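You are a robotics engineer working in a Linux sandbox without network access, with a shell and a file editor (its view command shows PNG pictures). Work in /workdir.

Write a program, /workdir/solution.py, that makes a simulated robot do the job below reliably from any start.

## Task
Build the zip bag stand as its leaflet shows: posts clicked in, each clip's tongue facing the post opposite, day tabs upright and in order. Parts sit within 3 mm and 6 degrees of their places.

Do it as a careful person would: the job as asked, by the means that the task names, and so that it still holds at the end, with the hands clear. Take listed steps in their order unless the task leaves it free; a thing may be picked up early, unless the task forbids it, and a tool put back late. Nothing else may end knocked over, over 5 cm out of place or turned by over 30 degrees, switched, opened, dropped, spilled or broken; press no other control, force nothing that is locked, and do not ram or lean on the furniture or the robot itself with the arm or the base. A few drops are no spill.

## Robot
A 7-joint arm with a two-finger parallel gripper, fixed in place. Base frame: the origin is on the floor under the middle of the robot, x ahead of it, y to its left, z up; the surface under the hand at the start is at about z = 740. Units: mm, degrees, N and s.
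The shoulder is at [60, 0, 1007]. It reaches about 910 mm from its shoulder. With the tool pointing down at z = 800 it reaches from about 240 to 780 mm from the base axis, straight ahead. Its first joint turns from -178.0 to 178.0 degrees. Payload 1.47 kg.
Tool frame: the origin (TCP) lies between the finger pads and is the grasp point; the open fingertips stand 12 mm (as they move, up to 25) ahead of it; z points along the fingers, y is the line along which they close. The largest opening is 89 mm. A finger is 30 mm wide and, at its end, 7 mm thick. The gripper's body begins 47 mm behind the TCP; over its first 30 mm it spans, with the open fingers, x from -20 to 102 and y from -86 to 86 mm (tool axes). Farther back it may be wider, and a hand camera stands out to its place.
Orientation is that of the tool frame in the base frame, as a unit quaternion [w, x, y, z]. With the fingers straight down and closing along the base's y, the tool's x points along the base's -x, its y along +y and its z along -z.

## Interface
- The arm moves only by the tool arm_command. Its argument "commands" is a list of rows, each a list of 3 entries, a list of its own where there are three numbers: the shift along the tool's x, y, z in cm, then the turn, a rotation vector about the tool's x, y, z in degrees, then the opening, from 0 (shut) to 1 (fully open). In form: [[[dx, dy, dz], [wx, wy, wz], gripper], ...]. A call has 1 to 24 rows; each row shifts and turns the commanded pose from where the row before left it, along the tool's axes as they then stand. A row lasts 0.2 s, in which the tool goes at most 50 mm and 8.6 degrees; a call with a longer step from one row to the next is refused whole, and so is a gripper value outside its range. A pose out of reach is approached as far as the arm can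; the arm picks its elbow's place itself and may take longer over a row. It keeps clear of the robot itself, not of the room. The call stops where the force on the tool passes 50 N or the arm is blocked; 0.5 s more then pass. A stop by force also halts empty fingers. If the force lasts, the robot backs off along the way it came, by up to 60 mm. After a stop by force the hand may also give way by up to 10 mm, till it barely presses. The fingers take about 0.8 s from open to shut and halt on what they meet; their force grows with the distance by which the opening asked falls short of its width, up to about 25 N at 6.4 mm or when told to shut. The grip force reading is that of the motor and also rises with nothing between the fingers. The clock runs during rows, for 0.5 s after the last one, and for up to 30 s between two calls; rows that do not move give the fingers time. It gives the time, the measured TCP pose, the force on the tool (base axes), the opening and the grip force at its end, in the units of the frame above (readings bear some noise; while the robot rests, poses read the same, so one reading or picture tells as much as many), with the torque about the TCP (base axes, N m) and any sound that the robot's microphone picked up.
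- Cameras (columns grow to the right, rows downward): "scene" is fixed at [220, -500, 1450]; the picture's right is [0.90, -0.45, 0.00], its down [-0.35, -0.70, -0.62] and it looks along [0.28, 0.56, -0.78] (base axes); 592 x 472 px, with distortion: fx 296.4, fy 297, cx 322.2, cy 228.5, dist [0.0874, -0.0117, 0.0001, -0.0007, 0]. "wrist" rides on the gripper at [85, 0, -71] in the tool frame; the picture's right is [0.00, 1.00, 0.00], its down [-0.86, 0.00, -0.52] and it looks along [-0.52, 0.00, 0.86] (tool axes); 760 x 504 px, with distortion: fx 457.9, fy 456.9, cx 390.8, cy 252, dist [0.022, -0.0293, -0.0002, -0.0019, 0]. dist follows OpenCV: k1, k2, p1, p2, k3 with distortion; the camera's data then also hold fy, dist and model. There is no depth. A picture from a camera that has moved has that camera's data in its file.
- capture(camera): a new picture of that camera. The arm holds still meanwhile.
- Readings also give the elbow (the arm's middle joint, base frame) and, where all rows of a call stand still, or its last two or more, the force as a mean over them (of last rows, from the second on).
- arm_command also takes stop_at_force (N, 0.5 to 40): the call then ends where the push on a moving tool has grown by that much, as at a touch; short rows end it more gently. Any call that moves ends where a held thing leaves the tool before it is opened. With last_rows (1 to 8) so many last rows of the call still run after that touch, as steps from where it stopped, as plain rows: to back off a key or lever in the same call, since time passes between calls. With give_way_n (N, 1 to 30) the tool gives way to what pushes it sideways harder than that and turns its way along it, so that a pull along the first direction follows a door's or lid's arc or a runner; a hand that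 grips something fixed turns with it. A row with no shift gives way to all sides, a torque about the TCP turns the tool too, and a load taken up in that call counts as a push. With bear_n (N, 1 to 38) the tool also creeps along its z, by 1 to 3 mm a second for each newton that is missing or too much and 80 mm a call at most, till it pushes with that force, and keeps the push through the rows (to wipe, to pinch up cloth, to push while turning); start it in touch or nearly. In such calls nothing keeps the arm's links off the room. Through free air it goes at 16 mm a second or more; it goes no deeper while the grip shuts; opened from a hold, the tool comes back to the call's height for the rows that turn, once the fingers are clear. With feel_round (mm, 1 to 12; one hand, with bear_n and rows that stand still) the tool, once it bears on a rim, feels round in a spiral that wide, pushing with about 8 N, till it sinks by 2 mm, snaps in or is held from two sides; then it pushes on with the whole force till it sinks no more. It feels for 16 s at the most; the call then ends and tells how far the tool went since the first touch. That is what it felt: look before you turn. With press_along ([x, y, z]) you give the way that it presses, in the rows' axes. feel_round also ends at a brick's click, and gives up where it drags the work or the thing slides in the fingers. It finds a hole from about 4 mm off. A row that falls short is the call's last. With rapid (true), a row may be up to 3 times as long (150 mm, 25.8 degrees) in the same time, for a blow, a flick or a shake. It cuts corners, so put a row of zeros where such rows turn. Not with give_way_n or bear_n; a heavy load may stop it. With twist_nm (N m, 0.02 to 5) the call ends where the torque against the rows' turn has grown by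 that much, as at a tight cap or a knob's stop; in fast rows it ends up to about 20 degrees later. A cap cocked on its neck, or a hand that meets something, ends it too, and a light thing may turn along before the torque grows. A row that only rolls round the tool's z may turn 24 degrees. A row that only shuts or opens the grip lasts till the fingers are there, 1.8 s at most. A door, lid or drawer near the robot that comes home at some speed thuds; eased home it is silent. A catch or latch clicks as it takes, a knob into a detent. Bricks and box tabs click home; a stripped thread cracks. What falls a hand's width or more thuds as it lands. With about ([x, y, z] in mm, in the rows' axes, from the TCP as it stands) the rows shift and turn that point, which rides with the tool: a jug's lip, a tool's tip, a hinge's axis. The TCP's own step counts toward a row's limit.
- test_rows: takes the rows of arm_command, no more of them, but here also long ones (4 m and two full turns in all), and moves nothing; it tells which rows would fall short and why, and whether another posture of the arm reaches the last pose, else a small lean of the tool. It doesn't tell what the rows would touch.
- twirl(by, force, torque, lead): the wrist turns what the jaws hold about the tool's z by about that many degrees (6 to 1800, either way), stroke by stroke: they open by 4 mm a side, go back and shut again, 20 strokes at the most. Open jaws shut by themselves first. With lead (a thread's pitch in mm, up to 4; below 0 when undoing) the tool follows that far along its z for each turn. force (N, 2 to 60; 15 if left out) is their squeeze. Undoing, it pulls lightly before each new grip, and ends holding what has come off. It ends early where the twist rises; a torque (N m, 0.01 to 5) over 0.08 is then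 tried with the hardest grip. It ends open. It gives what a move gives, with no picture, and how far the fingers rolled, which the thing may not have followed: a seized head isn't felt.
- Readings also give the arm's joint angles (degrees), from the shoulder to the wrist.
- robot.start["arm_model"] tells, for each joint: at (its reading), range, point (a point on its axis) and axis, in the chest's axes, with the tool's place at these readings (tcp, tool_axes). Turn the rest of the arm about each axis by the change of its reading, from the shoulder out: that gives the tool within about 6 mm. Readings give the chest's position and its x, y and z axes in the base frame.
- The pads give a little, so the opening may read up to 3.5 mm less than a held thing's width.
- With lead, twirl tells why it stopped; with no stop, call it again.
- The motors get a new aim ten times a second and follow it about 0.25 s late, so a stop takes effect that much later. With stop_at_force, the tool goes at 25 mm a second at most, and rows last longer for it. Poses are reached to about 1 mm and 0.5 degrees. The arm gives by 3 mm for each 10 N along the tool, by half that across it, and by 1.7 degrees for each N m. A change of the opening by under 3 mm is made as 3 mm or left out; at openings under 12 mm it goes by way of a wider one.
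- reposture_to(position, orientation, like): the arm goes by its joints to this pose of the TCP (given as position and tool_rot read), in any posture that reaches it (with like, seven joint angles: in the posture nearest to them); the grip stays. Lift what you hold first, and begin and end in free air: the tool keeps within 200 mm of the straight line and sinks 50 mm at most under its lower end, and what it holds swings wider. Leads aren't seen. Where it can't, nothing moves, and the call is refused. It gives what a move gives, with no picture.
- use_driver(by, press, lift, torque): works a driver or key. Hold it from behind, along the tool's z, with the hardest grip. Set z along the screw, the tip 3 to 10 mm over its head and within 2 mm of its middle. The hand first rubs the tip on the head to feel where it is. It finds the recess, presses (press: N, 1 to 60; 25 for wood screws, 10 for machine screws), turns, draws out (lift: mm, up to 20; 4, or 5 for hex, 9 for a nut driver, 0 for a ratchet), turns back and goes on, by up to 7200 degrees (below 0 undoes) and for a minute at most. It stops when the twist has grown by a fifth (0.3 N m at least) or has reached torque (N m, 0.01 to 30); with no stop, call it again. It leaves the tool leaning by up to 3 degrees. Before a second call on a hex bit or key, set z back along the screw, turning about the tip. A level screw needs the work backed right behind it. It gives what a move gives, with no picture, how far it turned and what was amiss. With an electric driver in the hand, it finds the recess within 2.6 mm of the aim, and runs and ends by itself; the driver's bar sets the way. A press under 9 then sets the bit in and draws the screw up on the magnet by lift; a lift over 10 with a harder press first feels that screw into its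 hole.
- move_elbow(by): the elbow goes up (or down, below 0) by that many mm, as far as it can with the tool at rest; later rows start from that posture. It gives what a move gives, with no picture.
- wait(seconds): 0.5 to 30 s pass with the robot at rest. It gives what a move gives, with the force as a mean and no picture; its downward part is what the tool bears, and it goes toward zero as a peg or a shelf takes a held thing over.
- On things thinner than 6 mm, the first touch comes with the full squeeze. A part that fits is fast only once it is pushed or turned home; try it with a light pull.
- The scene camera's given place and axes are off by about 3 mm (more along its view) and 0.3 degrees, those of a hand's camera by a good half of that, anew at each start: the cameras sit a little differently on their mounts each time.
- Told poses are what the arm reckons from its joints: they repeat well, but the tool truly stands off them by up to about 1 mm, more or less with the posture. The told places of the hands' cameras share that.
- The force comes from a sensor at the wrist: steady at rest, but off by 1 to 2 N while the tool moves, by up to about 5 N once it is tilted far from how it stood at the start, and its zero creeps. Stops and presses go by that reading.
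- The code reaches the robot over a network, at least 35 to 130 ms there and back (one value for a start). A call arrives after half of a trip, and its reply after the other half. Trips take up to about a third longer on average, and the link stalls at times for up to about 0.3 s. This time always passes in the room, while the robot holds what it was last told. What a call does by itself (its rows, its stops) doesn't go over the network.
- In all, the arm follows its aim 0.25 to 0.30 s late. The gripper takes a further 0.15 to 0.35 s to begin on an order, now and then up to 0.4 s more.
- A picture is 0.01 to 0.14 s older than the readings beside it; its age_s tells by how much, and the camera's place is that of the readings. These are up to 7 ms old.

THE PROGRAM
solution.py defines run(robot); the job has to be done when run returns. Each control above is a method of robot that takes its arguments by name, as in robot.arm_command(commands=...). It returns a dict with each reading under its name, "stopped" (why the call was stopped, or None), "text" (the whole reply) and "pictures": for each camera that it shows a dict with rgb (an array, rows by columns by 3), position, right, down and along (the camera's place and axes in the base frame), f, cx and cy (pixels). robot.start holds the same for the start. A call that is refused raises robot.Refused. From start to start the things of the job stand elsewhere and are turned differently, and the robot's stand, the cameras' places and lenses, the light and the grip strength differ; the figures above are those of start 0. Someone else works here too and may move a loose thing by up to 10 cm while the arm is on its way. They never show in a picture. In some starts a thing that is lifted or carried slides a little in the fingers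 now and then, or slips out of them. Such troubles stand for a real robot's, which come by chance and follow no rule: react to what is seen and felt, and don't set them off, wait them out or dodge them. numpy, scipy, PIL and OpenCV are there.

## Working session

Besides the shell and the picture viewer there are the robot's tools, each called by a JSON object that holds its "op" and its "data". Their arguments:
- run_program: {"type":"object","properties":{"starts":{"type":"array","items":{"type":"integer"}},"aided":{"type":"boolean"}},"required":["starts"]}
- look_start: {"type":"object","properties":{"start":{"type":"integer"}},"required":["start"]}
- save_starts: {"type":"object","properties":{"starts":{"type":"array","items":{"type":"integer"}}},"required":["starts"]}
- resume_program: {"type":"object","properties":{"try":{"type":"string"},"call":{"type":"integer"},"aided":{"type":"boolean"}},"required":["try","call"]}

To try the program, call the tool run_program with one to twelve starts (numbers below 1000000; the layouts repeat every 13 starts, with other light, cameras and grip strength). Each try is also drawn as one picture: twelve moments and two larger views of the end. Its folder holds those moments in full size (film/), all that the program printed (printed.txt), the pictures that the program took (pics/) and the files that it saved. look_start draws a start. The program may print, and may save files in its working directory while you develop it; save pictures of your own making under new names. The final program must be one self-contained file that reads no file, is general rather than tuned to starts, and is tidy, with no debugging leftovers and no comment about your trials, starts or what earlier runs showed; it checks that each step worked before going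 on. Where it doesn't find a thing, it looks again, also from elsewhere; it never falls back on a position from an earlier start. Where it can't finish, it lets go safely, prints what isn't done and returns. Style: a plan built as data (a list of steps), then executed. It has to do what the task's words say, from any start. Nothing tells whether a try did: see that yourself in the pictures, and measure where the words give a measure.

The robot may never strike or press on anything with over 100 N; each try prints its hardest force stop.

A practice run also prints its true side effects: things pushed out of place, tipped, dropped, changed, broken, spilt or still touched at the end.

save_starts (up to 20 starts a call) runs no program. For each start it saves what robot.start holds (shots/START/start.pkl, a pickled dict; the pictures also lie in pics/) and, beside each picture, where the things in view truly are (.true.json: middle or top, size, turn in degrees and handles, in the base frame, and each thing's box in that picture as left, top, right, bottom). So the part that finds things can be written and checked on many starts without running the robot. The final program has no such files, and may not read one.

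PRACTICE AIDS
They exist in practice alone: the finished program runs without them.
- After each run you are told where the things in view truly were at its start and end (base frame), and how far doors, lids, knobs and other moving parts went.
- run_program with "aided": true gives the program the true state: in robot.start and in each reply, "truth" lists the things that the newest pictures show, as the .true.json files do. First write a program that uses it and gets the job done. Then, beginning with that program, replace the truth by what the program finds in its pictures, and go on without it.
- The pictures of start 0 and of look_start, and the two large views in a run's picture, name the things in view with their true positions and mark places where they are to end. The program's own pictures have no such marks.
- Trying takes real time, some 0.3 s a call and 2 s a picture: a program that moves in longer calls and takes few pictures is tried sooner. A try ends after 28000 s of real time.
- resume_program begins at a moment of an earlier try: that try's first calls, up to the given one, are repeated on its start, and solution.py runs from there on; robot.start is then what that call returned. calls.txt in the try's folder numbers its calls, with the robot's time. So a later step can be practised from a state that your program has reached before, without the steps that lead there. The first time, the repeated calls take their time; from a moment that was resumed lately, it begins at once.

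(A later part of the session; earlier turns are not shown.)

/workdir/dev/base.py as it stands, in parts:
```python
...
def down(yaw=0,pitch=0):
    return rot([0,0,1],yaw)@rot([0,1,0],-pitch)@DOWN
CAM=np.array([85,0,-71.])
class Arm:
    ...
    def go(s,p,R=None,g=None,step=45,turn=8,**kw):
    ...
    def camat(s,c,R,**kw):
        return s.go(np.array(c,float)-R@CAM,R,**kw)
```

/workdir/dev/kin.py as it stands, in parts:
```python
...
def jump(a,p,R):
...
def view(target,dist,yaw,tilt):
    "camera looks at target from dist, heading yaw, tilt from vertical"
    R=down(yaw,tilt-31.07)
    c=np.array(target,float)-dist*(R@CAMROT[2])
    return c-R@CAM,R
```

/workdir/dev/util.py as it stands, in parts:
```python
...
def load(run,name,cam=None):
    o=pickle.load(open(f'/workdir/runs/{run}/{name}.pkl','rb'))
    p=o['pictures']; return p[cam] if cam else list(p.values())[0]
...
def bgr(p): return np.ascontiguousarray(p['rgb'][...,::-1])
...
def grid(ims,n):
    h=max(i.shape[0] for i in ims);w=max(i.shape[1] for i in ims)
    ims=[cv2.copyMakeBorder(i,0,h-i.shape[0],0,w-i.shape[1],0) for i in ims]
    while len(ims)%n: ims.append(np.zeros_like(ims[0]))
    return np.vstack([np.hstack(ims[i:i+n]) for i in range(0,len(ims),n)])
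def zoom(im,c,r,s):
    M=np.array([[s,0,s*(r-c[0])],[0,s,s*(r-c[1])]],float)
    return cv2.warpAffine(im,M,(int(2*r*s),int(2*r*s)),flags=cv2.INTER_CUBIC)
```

View /workdir/tmp/a.png

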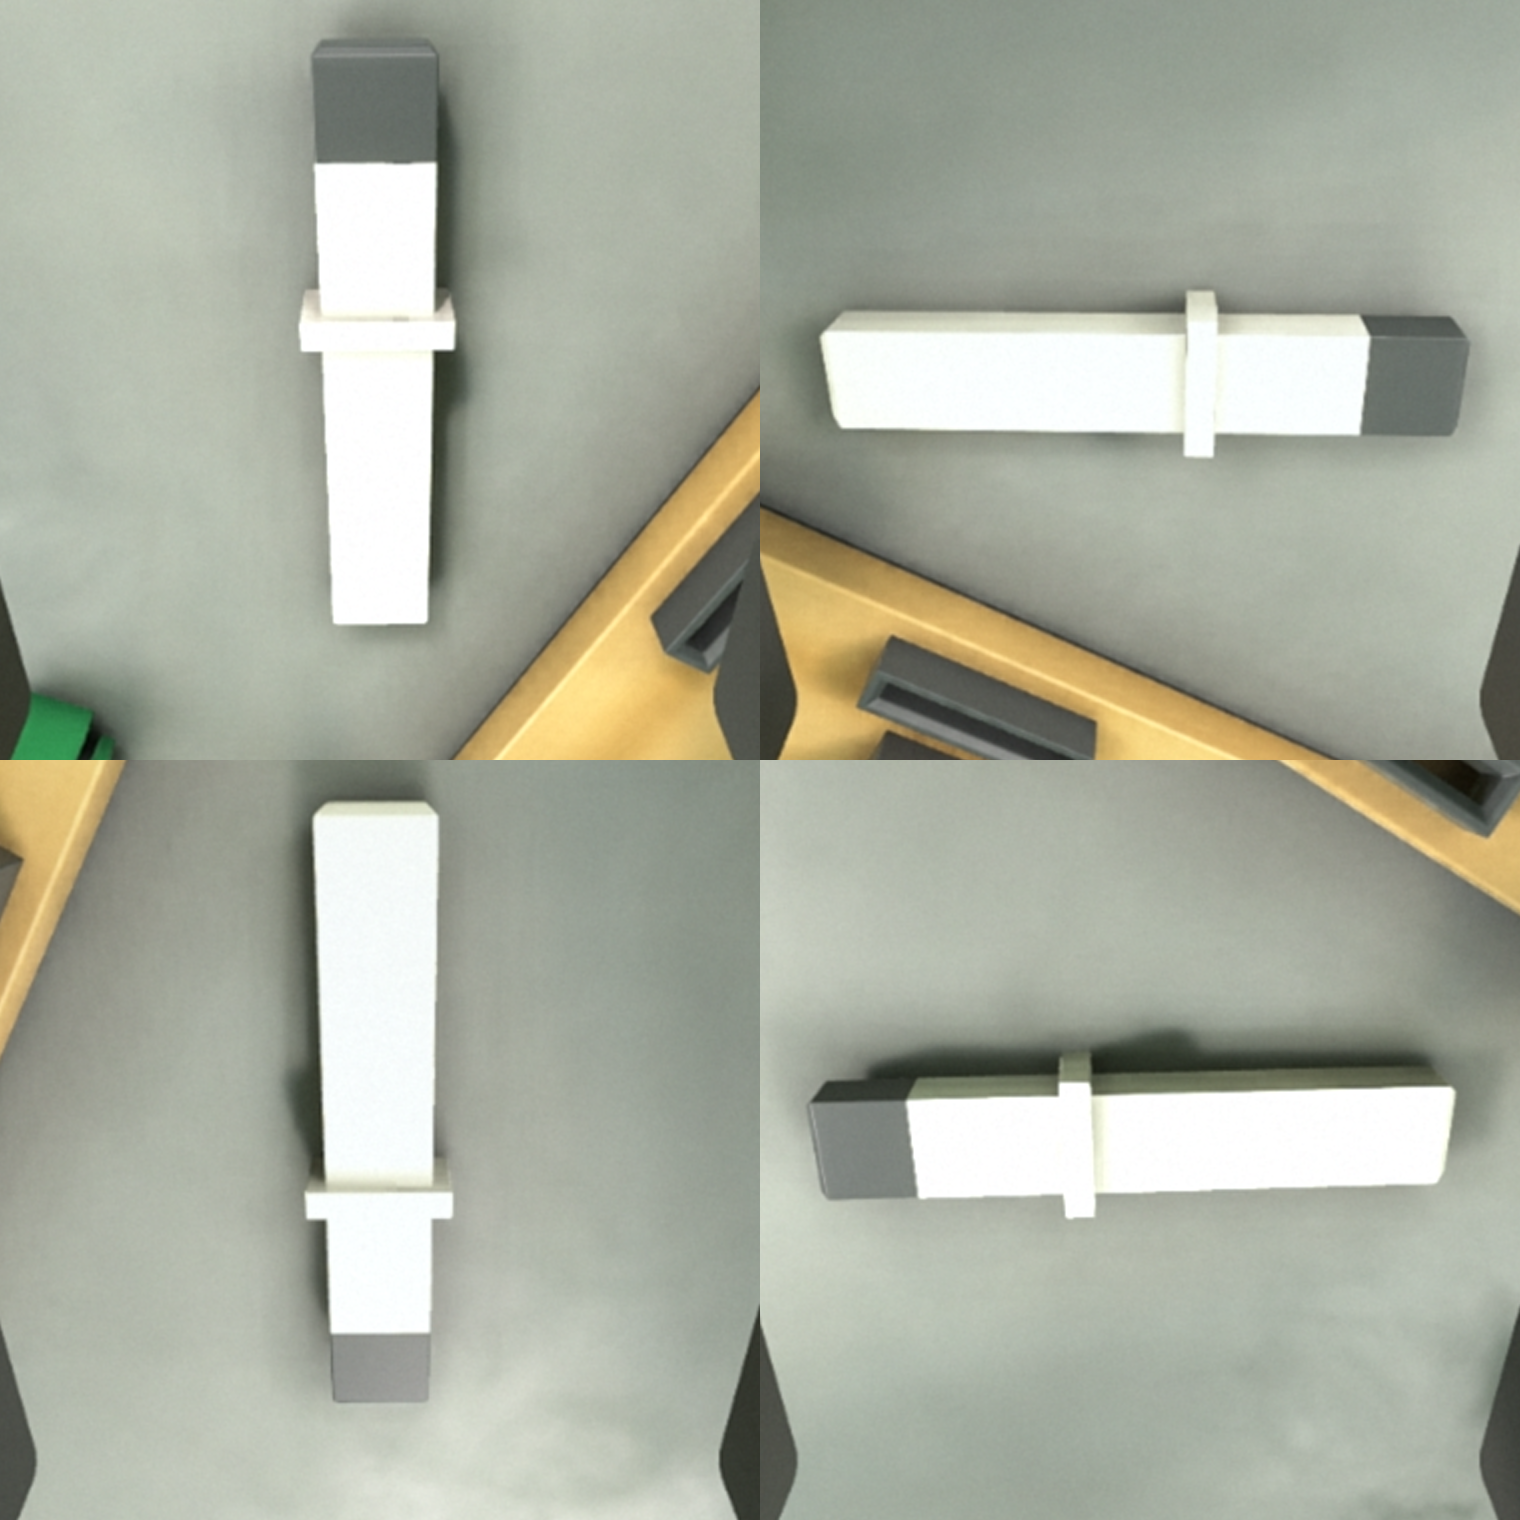

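View /workdir/tmp/b.png

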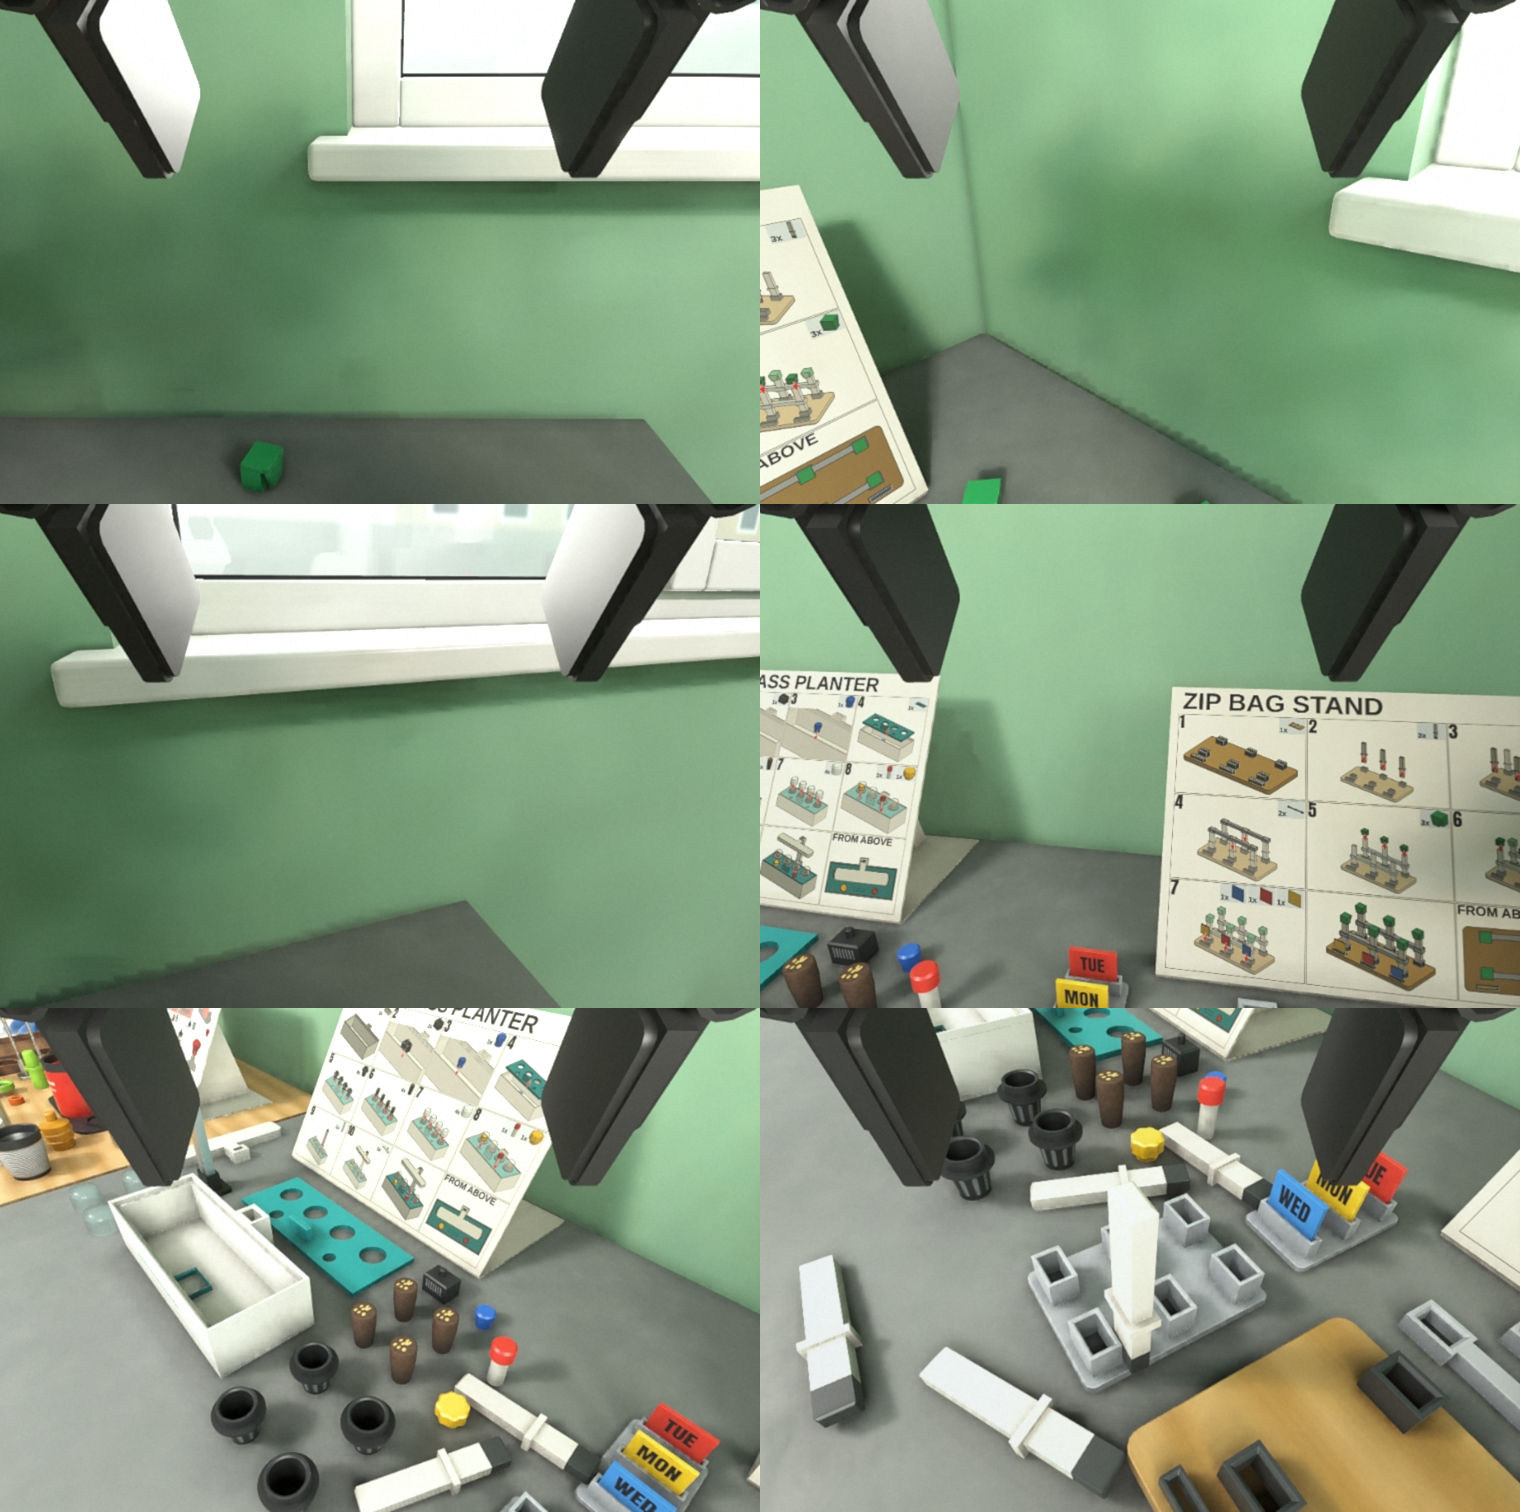

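```bash
cd /workdir; python3 - <<'E'
import sys; sys.path.insert(0,'dev')
from util import *
r='003_start0'
ims=[bgr(load(r,n)) for n in ['base0','base1','tab0','open50','open25','open0']]
cv2.imwrite('tmp/b.png',grid(ims,2))
p=load('002_start0','base1')
cv2.imwrite('tmp/a.png',np.hstack([zoom(bgr(p),(335,170),100,4),zoom(bgr(load('002_start0','leaf4')),(440,25),100,4)]))
E
```

```text
(no output)
```

View /workdir/tmp/b.png

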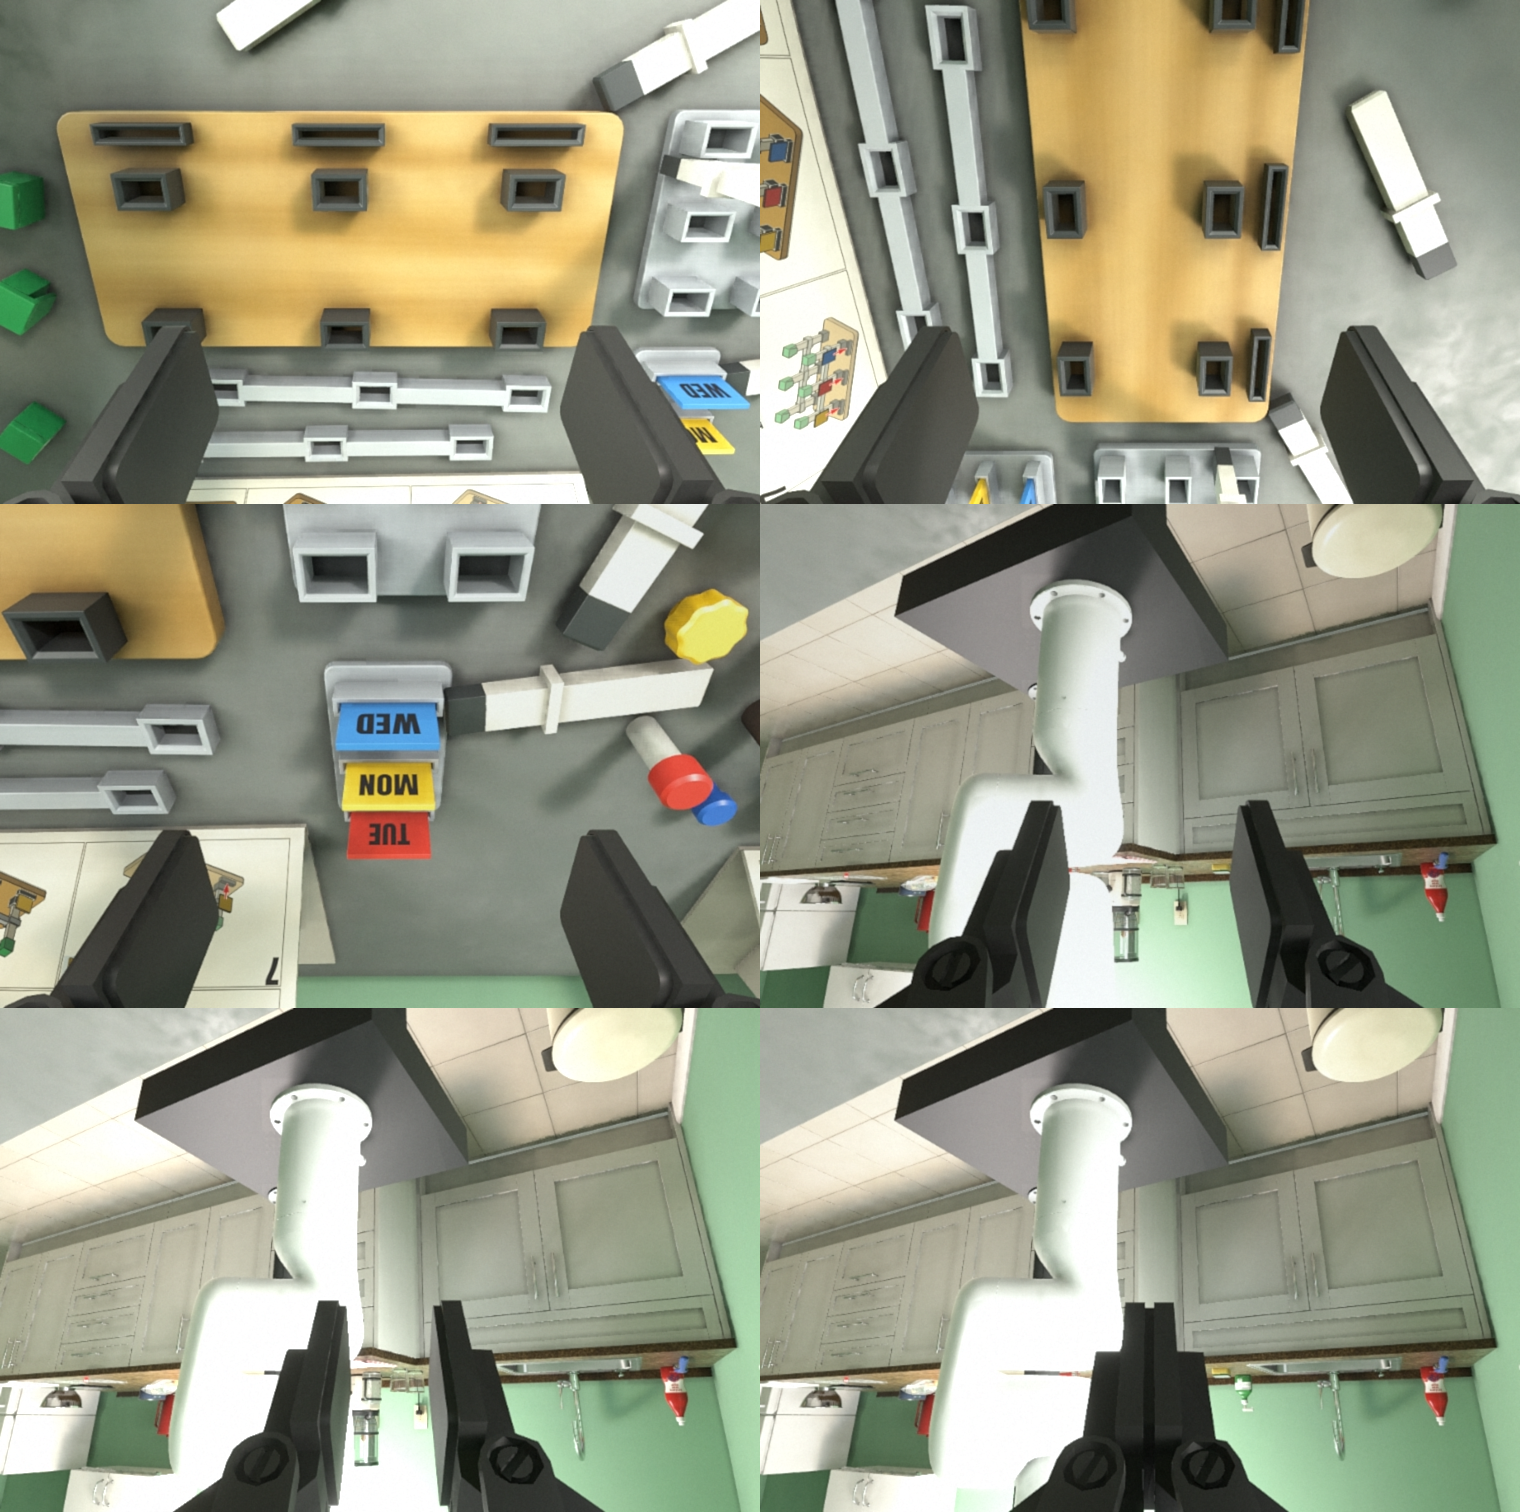

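View /workdir/tmp/a.png

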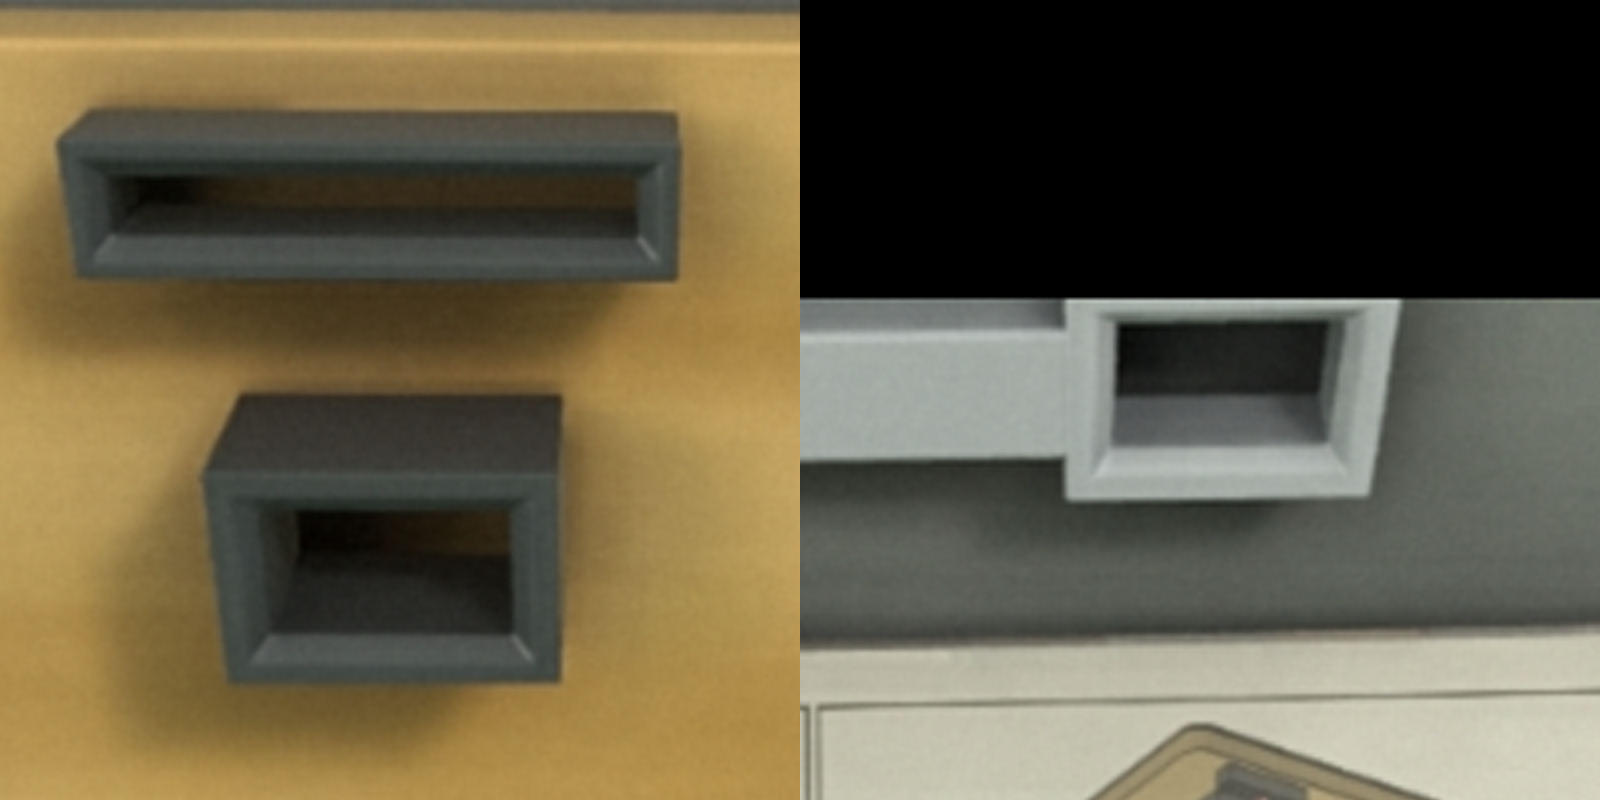

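```bash
cd /workdir; cat > dev/e3.py <<'E'
import json
def run(robot):
    a=Arm(robot); T={}
    def snap():
        o=robot.capture(camera='wrist')
        for t in o['truth']: T[(t['name'],tuple(t['centre']))]=t
    R=down(180,-31.07)
    ys=[-280,-160,-40,80,200,320]
    first=True
    a.go([a.p[0],a.p[1],1080])
    for i,x in enumerate([450,560,670,780]):
        for y in (ys if i%2==0 else ys[::-1]):
            c=np.array([x,y,1170.])
            if first: jump(a,c-R@CAM,R); first=False
            else: a.camat(c,R)
            snap()
    b=[t for t in T.values() if 'base' in t['name']]
    by=b[0]['centre'][1] if b else -150
    for yaw,tilt,d in [(180,0,300),(180,-30,300),(90,10,320),(90,35,300),(30,25,300),(-30,25,300),(-90,10,320),(-90,35,300)]:
        p,R=view([590,by,765],d,yaw,tilt)
        if jump(a,p,R): snap()
    json.dump(list(T.values()),open('truth.json','w'))
    print(len(T))
E
cat dev/base.py dev/kin.py dev/e3.py > solution.py
```

```text
(no output)
```

{"op": "run_program", "data": {"starts": [0], "aided": true}}

```text
start 0: the program ran to its end; ended at 63 s after 65 calls; force stops 0; side effects: none; picture: runs/004_start0/film.png
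truly, at the start (base frame, mm): grey rail middle [718.0, -132.0, 747.0], turned -91.0 degrees; grey rail middle [769.0, -171.0, 747.0], turned -89.0 degrees; green bag clip middle [567.0, -364.0, 753.0], turned -13.0 degrees; green bag clip middle [754.0, -400.0, 753.0], turned 47.0 degrees; green bag clip middle [596.0, -498.0, 753.0], turned -105.0 degrees; green bag clip middle [640.0, -375.0, 753.0], turned 146.0 degrees; green bag clip middle [512.0, -417.0, 753.0], turned -169.0 degrees; green bag clip middle [420.0, -298.0, 753.0], turned 96.0 degrees; yellow day tab middle [735.0, 95.0, 769.0], turned -90.0 degrees; red day tab middle [773.0, 95.0, 769.0], turned -90.0 degrees; blue day tab middle [697.0, 95.0, 769.0], turned -90.0 degrees; white post middle [699.0, 188.0, 749.0], turned -174.0 degrees; white post middle [471.0, 62.0, 749.0], turned -150.0 degrees; white post middle [545.0, 62.0, 813.0], turned 87.0 degrees; white post middle [387.0, 174.0, 749.0], turned 180.0 degrees; white post middle [438.0, -158.0, 749.0], turned 30.0 degrees
truly, at the end (base frame, mm): grey rail middle [718.0, -132.0, 747.0], turned -91.0 degrees; grey rail middle [769.0, -171.0, 747.0], turned -89.0 degrees; green bag clip middle [567.0, -364.0, 753.0], turned -13.0 degrees; green bag clip middle [754.0, -400.0, 753.0], turned 47.0 degrees; green bag clip middle [596.0, -498.0, 753.0], turned -105.0 degrees; green bag clip middle [640.0, -375.0, 753.0], turned 146.0 degrees; green bag clip middle [512.0, -417.0, 753.0], turned -169.0 degrees; green bag clip middle [420.0, -298.0, 753.0], turned 96.0 degrees; yellow day tab middle [735.0, 95.0, 769.0], turned -90.0 degrees; red day tab middle [773.0, 95.0, 769.0], turned -90.0 degrees; blue day tab middle [697.0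, 95.0, 769.0], turned -90.0 degrees; white post middle [699.0, 188.0, 749.0], turned -174.0 degrees; white post middle [471.0, 62.0, 749.0], turned -150.0 degrees; white post middle [545.0, 62.0, 813.0], turned 87.0 degrees; white post middle [387.0, 174.0, 749.0], turned 180.0 degrees; white post middle [438.0, -158.0, 749.0], turned 30.0 degrees
angerr 0.18 None F [0.3, -0.7, 0.7] w 88.8 q [12.1, 17.2, 25.5, 90.8, -32.0, 50.9, 50.4] t 28.6
go [ 743.8  320.  1065.3] -> [ 744.7  318.9 1065.9] angerr 0.32 None F [0.7, -0.4, 1.1] w 88.8 q [17.4, 41.3, 21.7, 54.4, -33.9, 62.0, 40.5] t 30.0
go [ 743.8  200.  1065.3] -> [ 743.2  199.9 1064.7] angerr 0.27 None F [0.3, -0.4, 0.9] w 88.8 q [1.5, 27.1, 23.1, 78.1, -27.3, 49.3, 32.7] t 31.5
go [ 743.8   80.  1065.3] -> [ 744.7   80.  1065.4] angerr 0.14 None F [0.5, -0.8, 0.9] w 88.8 q [-14.1, 21.4, 26.5, 87.3, -19.9, 43.6, 19.0] t 32.9
go [ 743.8  -40.  1065.3] -> [ 743.4  -40.1 1065.1] angerr 0.22 None F [0.6, -0.4, 0.9] w 88.8 q [-25.8, 20.2, 26.3, 89.3, -10.5, 41.5, 2.6] t 34.4
go [ 743.8 -160.  1065.3] -> [ 744.8 -160.3 1065.1] angerr 0.46 None F [0.7, -0.3, 0.8] w 88.8 q [-34.8, 25.2, 25.4, 81.8, -4.2, 45.3, -12.5] t 35.8
go [ 743.8 -280.  1065.3] -> [ 744.8 -278.2 1065.8] angerr 0.29 None F [0.4, -0.3, 0.9] w 88.8 q [-40.5, 35.0, 23.7, 66.6, -1.6, 51.8, -23.6] t 37.9
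jump [ 553.8 -150.   960.3] -> [ 554.4 -150.   960.6] angerr 0.32 None F [0.6, -0.4, 1.0] like [-21.  -6.   3. 136.  26.  22. -40.] q [-25.1, -6.1, 7.2, 136.2, 26.3, 22.2, -39.8] dt 3.1
jump [ 461.  -150.   916.1] -> [ 461.6 -150.3  916.3] angerr 0.26 None F [0.7, -0.3, 1.6] like [  -7.  -19.  -19.  157.  129.   24. -150.] q [-9.2, -18.3, -16.8, 156.8, 128.5, 24.8, -149.0] dt 3.0
jump [ 590.  -151.8  983.3] -> [ 590.3 -151.5  983.2] angerr 0.09 None F [0.1, 0.8, -0.4] like [  8.  13. -18. 102. -19.  64.  89.] q [9.9, 13.0, -20.0, 101.9, -18.4, 63.5, 88.5] dt 5.8
jump [ 590.  -232.4  945.8] -> [ 590.7 -231.7  945.4] angerr 0.25 None F [0.2, 0.0, 0.3] like [-19.  23.  -7.  89.   7.  69.  62.] q [-18.8, 23.5, -7.5, 89.3, 6.9, 69.2, 61.4] dt 1.4
jump [ 546.9 -174.9  957.3] -> [ 547.1 -174.8  956.8] angerr 0.15 None F [0.0, 0.4, -0.2] like [ -1.  13. -18. 102.  -0.  69. 131.] q [-3.9, 13.0, -15.3, 102.4, -1.3, 69.0, 131.6] dt 2.2
jump [ 546.9 -125.1  957.3] -> [ 547.5 -125.4  957.7] angerr 0.10 None F [-0.1, 0.1, 0.1] like [ -73.   25.   68.  103.  -21.   74. -149.] q [-71.1, 23.0, 65.0, 102.8, -19.2, 73.8, -150.3] dt 6.4
jump [ 590.  -148.2  983.3] -> [ 590.7 -147.8  983.8] angerr 0.12 None F [-0.1, -0.5, 0.9] like [ -44.   23.   26.   87.   10.   79. -112.] q [-43.7, 23.2, 25.2, 87.1, 10.4, 79.1, -112.4] dt 1.7
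jump [590.  -67.6 945.8] -> [590.8 -67.7 945.4] angerr 0.30 None F [0.3, 0.6, -0.1] like [-25.  14.  21. 104. -10.  63. -90.] q [-24.3, 14.0, 20.3, 104.0, -9.5, 62.9, -90.2] dt 1.3
16
```

```bash
cd /workdir; cut -c1-220 runs/004_start0/printed.txt | sed -n '1,4p;8,9p;14p;20,40p'; df -h /workdir | tail -1
```

```text
go [ 458.3   64.  1080. ] -> [ 458.3   63.6 1079.9] angerr 0.11 None F [0.1, -0.2, 0.0] w 88.8 q [92.3, -41.0, -58.2, 111.4, -34.0, 92.7, -140.0] t 1.0
jump [ 413.8 -280.  1065.3] -> [ 413.6 -279.8 1064.9] angerr 0.23 None F [0.5, -0.2, 0.9] like [-25. -23. -19. 132.  18.  49. -54.] q [-24.0, -23.5, -20.3, 131.9, 17.9, 48.9, -53.6] dt 3.1
go [ 413.8 -160.  1065.3] -> [ 413.8 -159.9 1065.1] angerr 0.27 None F [0.4, -0.5, 0.9] w 88.8 q [-23.9, -39.1, -6.0, 145.4, 14.9, 46.9, -37.1] t 5.5
go [ 413.8  -40.  1065.3] -> [ 414.2  -40.1 1065.4] angerr 0.27 None F [0.3, -0.3, 1.0] w 88.8 q [-19.9, -49.5, 9.0, 151.4, 17.4, 48.0, -20.5] t 7.0
go [ 523.8  320.  1065.3] -> [ 522.9  320.9 1065.1] angerr 0.29 None F [0.7, -0.5, 1.0] w 88.8 q [-47.4, -15.2, 81.9, 112.6, -5.1, 44.3, 40.4] t 13.3
go [ 523.8  200.  1065.3] -> [ 525.   200.1 1065.6] angerr 0.29 None F [0.5, -0.4, 0.9] w 88.8 q [-27.1, -23.2, 49.2, 127.0, 7.7, 39.6, 19.4] t 15.4
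go [ 633.8 -280.  1065.3] -> [ 634.3 -279.5 1066.3] angerr 0.23 None F [0.3, -0.4, 1.6] w 88.8 q [-25.0, 11.6, -5.6, 96.9, 22.9, 46.3, -42.4] t 21.9
go [ 743.8  320.  1065.3] -> [ 744.7  318.9 1065.9] angerr 0.32 None F [0.7, -0.4, 1.1] w 88.8 q [17.4, 41.3, 21.7, 54.4, -33.9, 62.0, 40.5] t 30.0
go [ 743.8  200.  1065.3] -> [ 743.2  199.9 1064.7] angerr 0.27 None F [0.3, -0.4, 0.9] w 88.8 q [1.5, 27.1, 23.1, 78.1, -27.3, 49.3, 32.7] t 31.5
go [ 743.8   80.  1065.3] -> [ 744.7   80.  1065.4] angerr 0.14 None F [0.5, -0.8, 0.9] w 88.8 q [-14.1, 21.4, 26.5, 87.3, -19.9, 43.6, 19.0] t 32.9
go [ 743.8  -40.  1065.3] -> [ 743.4  -40.1 1065.1] angerr 0.22 None F [0.6, -0.4, 0.9] w 88.8 q [-25.8, 20.2, 26.3, 89.3, -10.5, 41.5, 2.6] t 34.4
go [ 743.8 -160.  1065.3] -> [ 744.8 -160.3 1065.1] angerr 0.46 None F [0.7, -0.3, 0.8] w 88.8 q [-34.8, 25.2, 25.4, 81.8, -4.2, 45.3, -12.5] t 35.8
go [ 743.8 -280.  1065.3] -> [ 744.8 -278.2 1065.8] angerr 0.29 None F [0.4, -0.3, 0.9] w 88.8 q [-40.5, 35.0, 23.7, 66.6, -1.6, 51.8, -23.6] t 37.9
jump [ 553.8 -150.   960.3] -> [ 554.4 -150.   960.6] angerr 0.32 None F [0.6, -0.4, 1.0] like [-21.  -6.   3. 136.  26.  22. -40.] q [-25.1, -6.1, 7.2, 136.2, 26.3, 22.2, -39.8] dt 3.1
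jump [ 461.  -150.   916.1] -> [ 461.6 -150.3  916.3] angerr 0.26 None F [0.7, -0.3, 1.6] like [  -7.  -19.  -19.  157.  129.   24. -150.] q [-9.2, -18.3, -16.8, 156.8, 128.5, 24.8, -149.0] dt 3.0
jump [ 590.  -151.8  983.3] -> [ 590.3 -151.5  983.2] angerr 0.09 None F [0.1, 0.8, -0.4] like [  8.  13. -18. 102. -19.  64.  89.] q [9.9, 13.0, -20.0, 101.9, -18.4, 63.5, 88.5] dt 5.8
jump [ 590.  -232.4  945.8] -> [ 590.7 -231.7  945.4] angerr 0.25 None F [0.2, 0.0, 0.3] like [-19.  23.  -7.  89.   7.  69.  62.] q [-18.8, 23.5, -7.5, 89.3, 6.9, 69.2, 61.4] dt 1.4
jump [ 546.9 -174.9  957.3] -> [ 547.1 -174.8  956.8] angerr 0.15 None F [0.0, 0.4, -0.2] like [ -1.  13. -18. 102.  -0.  69. 131.] q [-3.9, 13.0, -15.3, 102.4, -1.3, 69.0, 131.6] dt 2.2
jump [ 546.9 -125.1  957.3] -> [ 547.5 -125.4  957.7] angerr 0.10 None F [-0.1, 0.1, 0.1] like [ -73.   25.   68.  103.  -21.   74. -149.] q [-71.1, 23.0, 65.0, 102.8, -19.2, 73.8, -150.3] dt 6.4
jump [ 590.  -148.2  983.3] -> [ 590.7 -147.8  983.8] angerr 0.12 None F [-0.1, -0.5, 0.9] like [ -44.   23.   26.   87.   10.   79. -112.] q [-43.7, 23.2, 25.2, 87.1, 10.4, 79.1, -112.4] dt 1.7
jump [590.  -67.6 945.8] -> [590.8 -67.7 945.4] angerr 0.30 None F [0.3, 0.6, -0.1] like [-25.  14.  21. 104. -10.  63. -90.] q [-24.3, 14.0, 20.3, 104.0, -9.5, 62.9, -90.2] dt 1.3
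16
/dev/vda        252G  1.5G   80G   2% /
```

```bash
cd /workdir; (echo "_p=print
def print(*a,**k):
    _p(*a,file=open('log.txt','a'))"; cat dev/base.py dev/kin.py dev/e3.py) > solution.py
```

```text
(no output)
```

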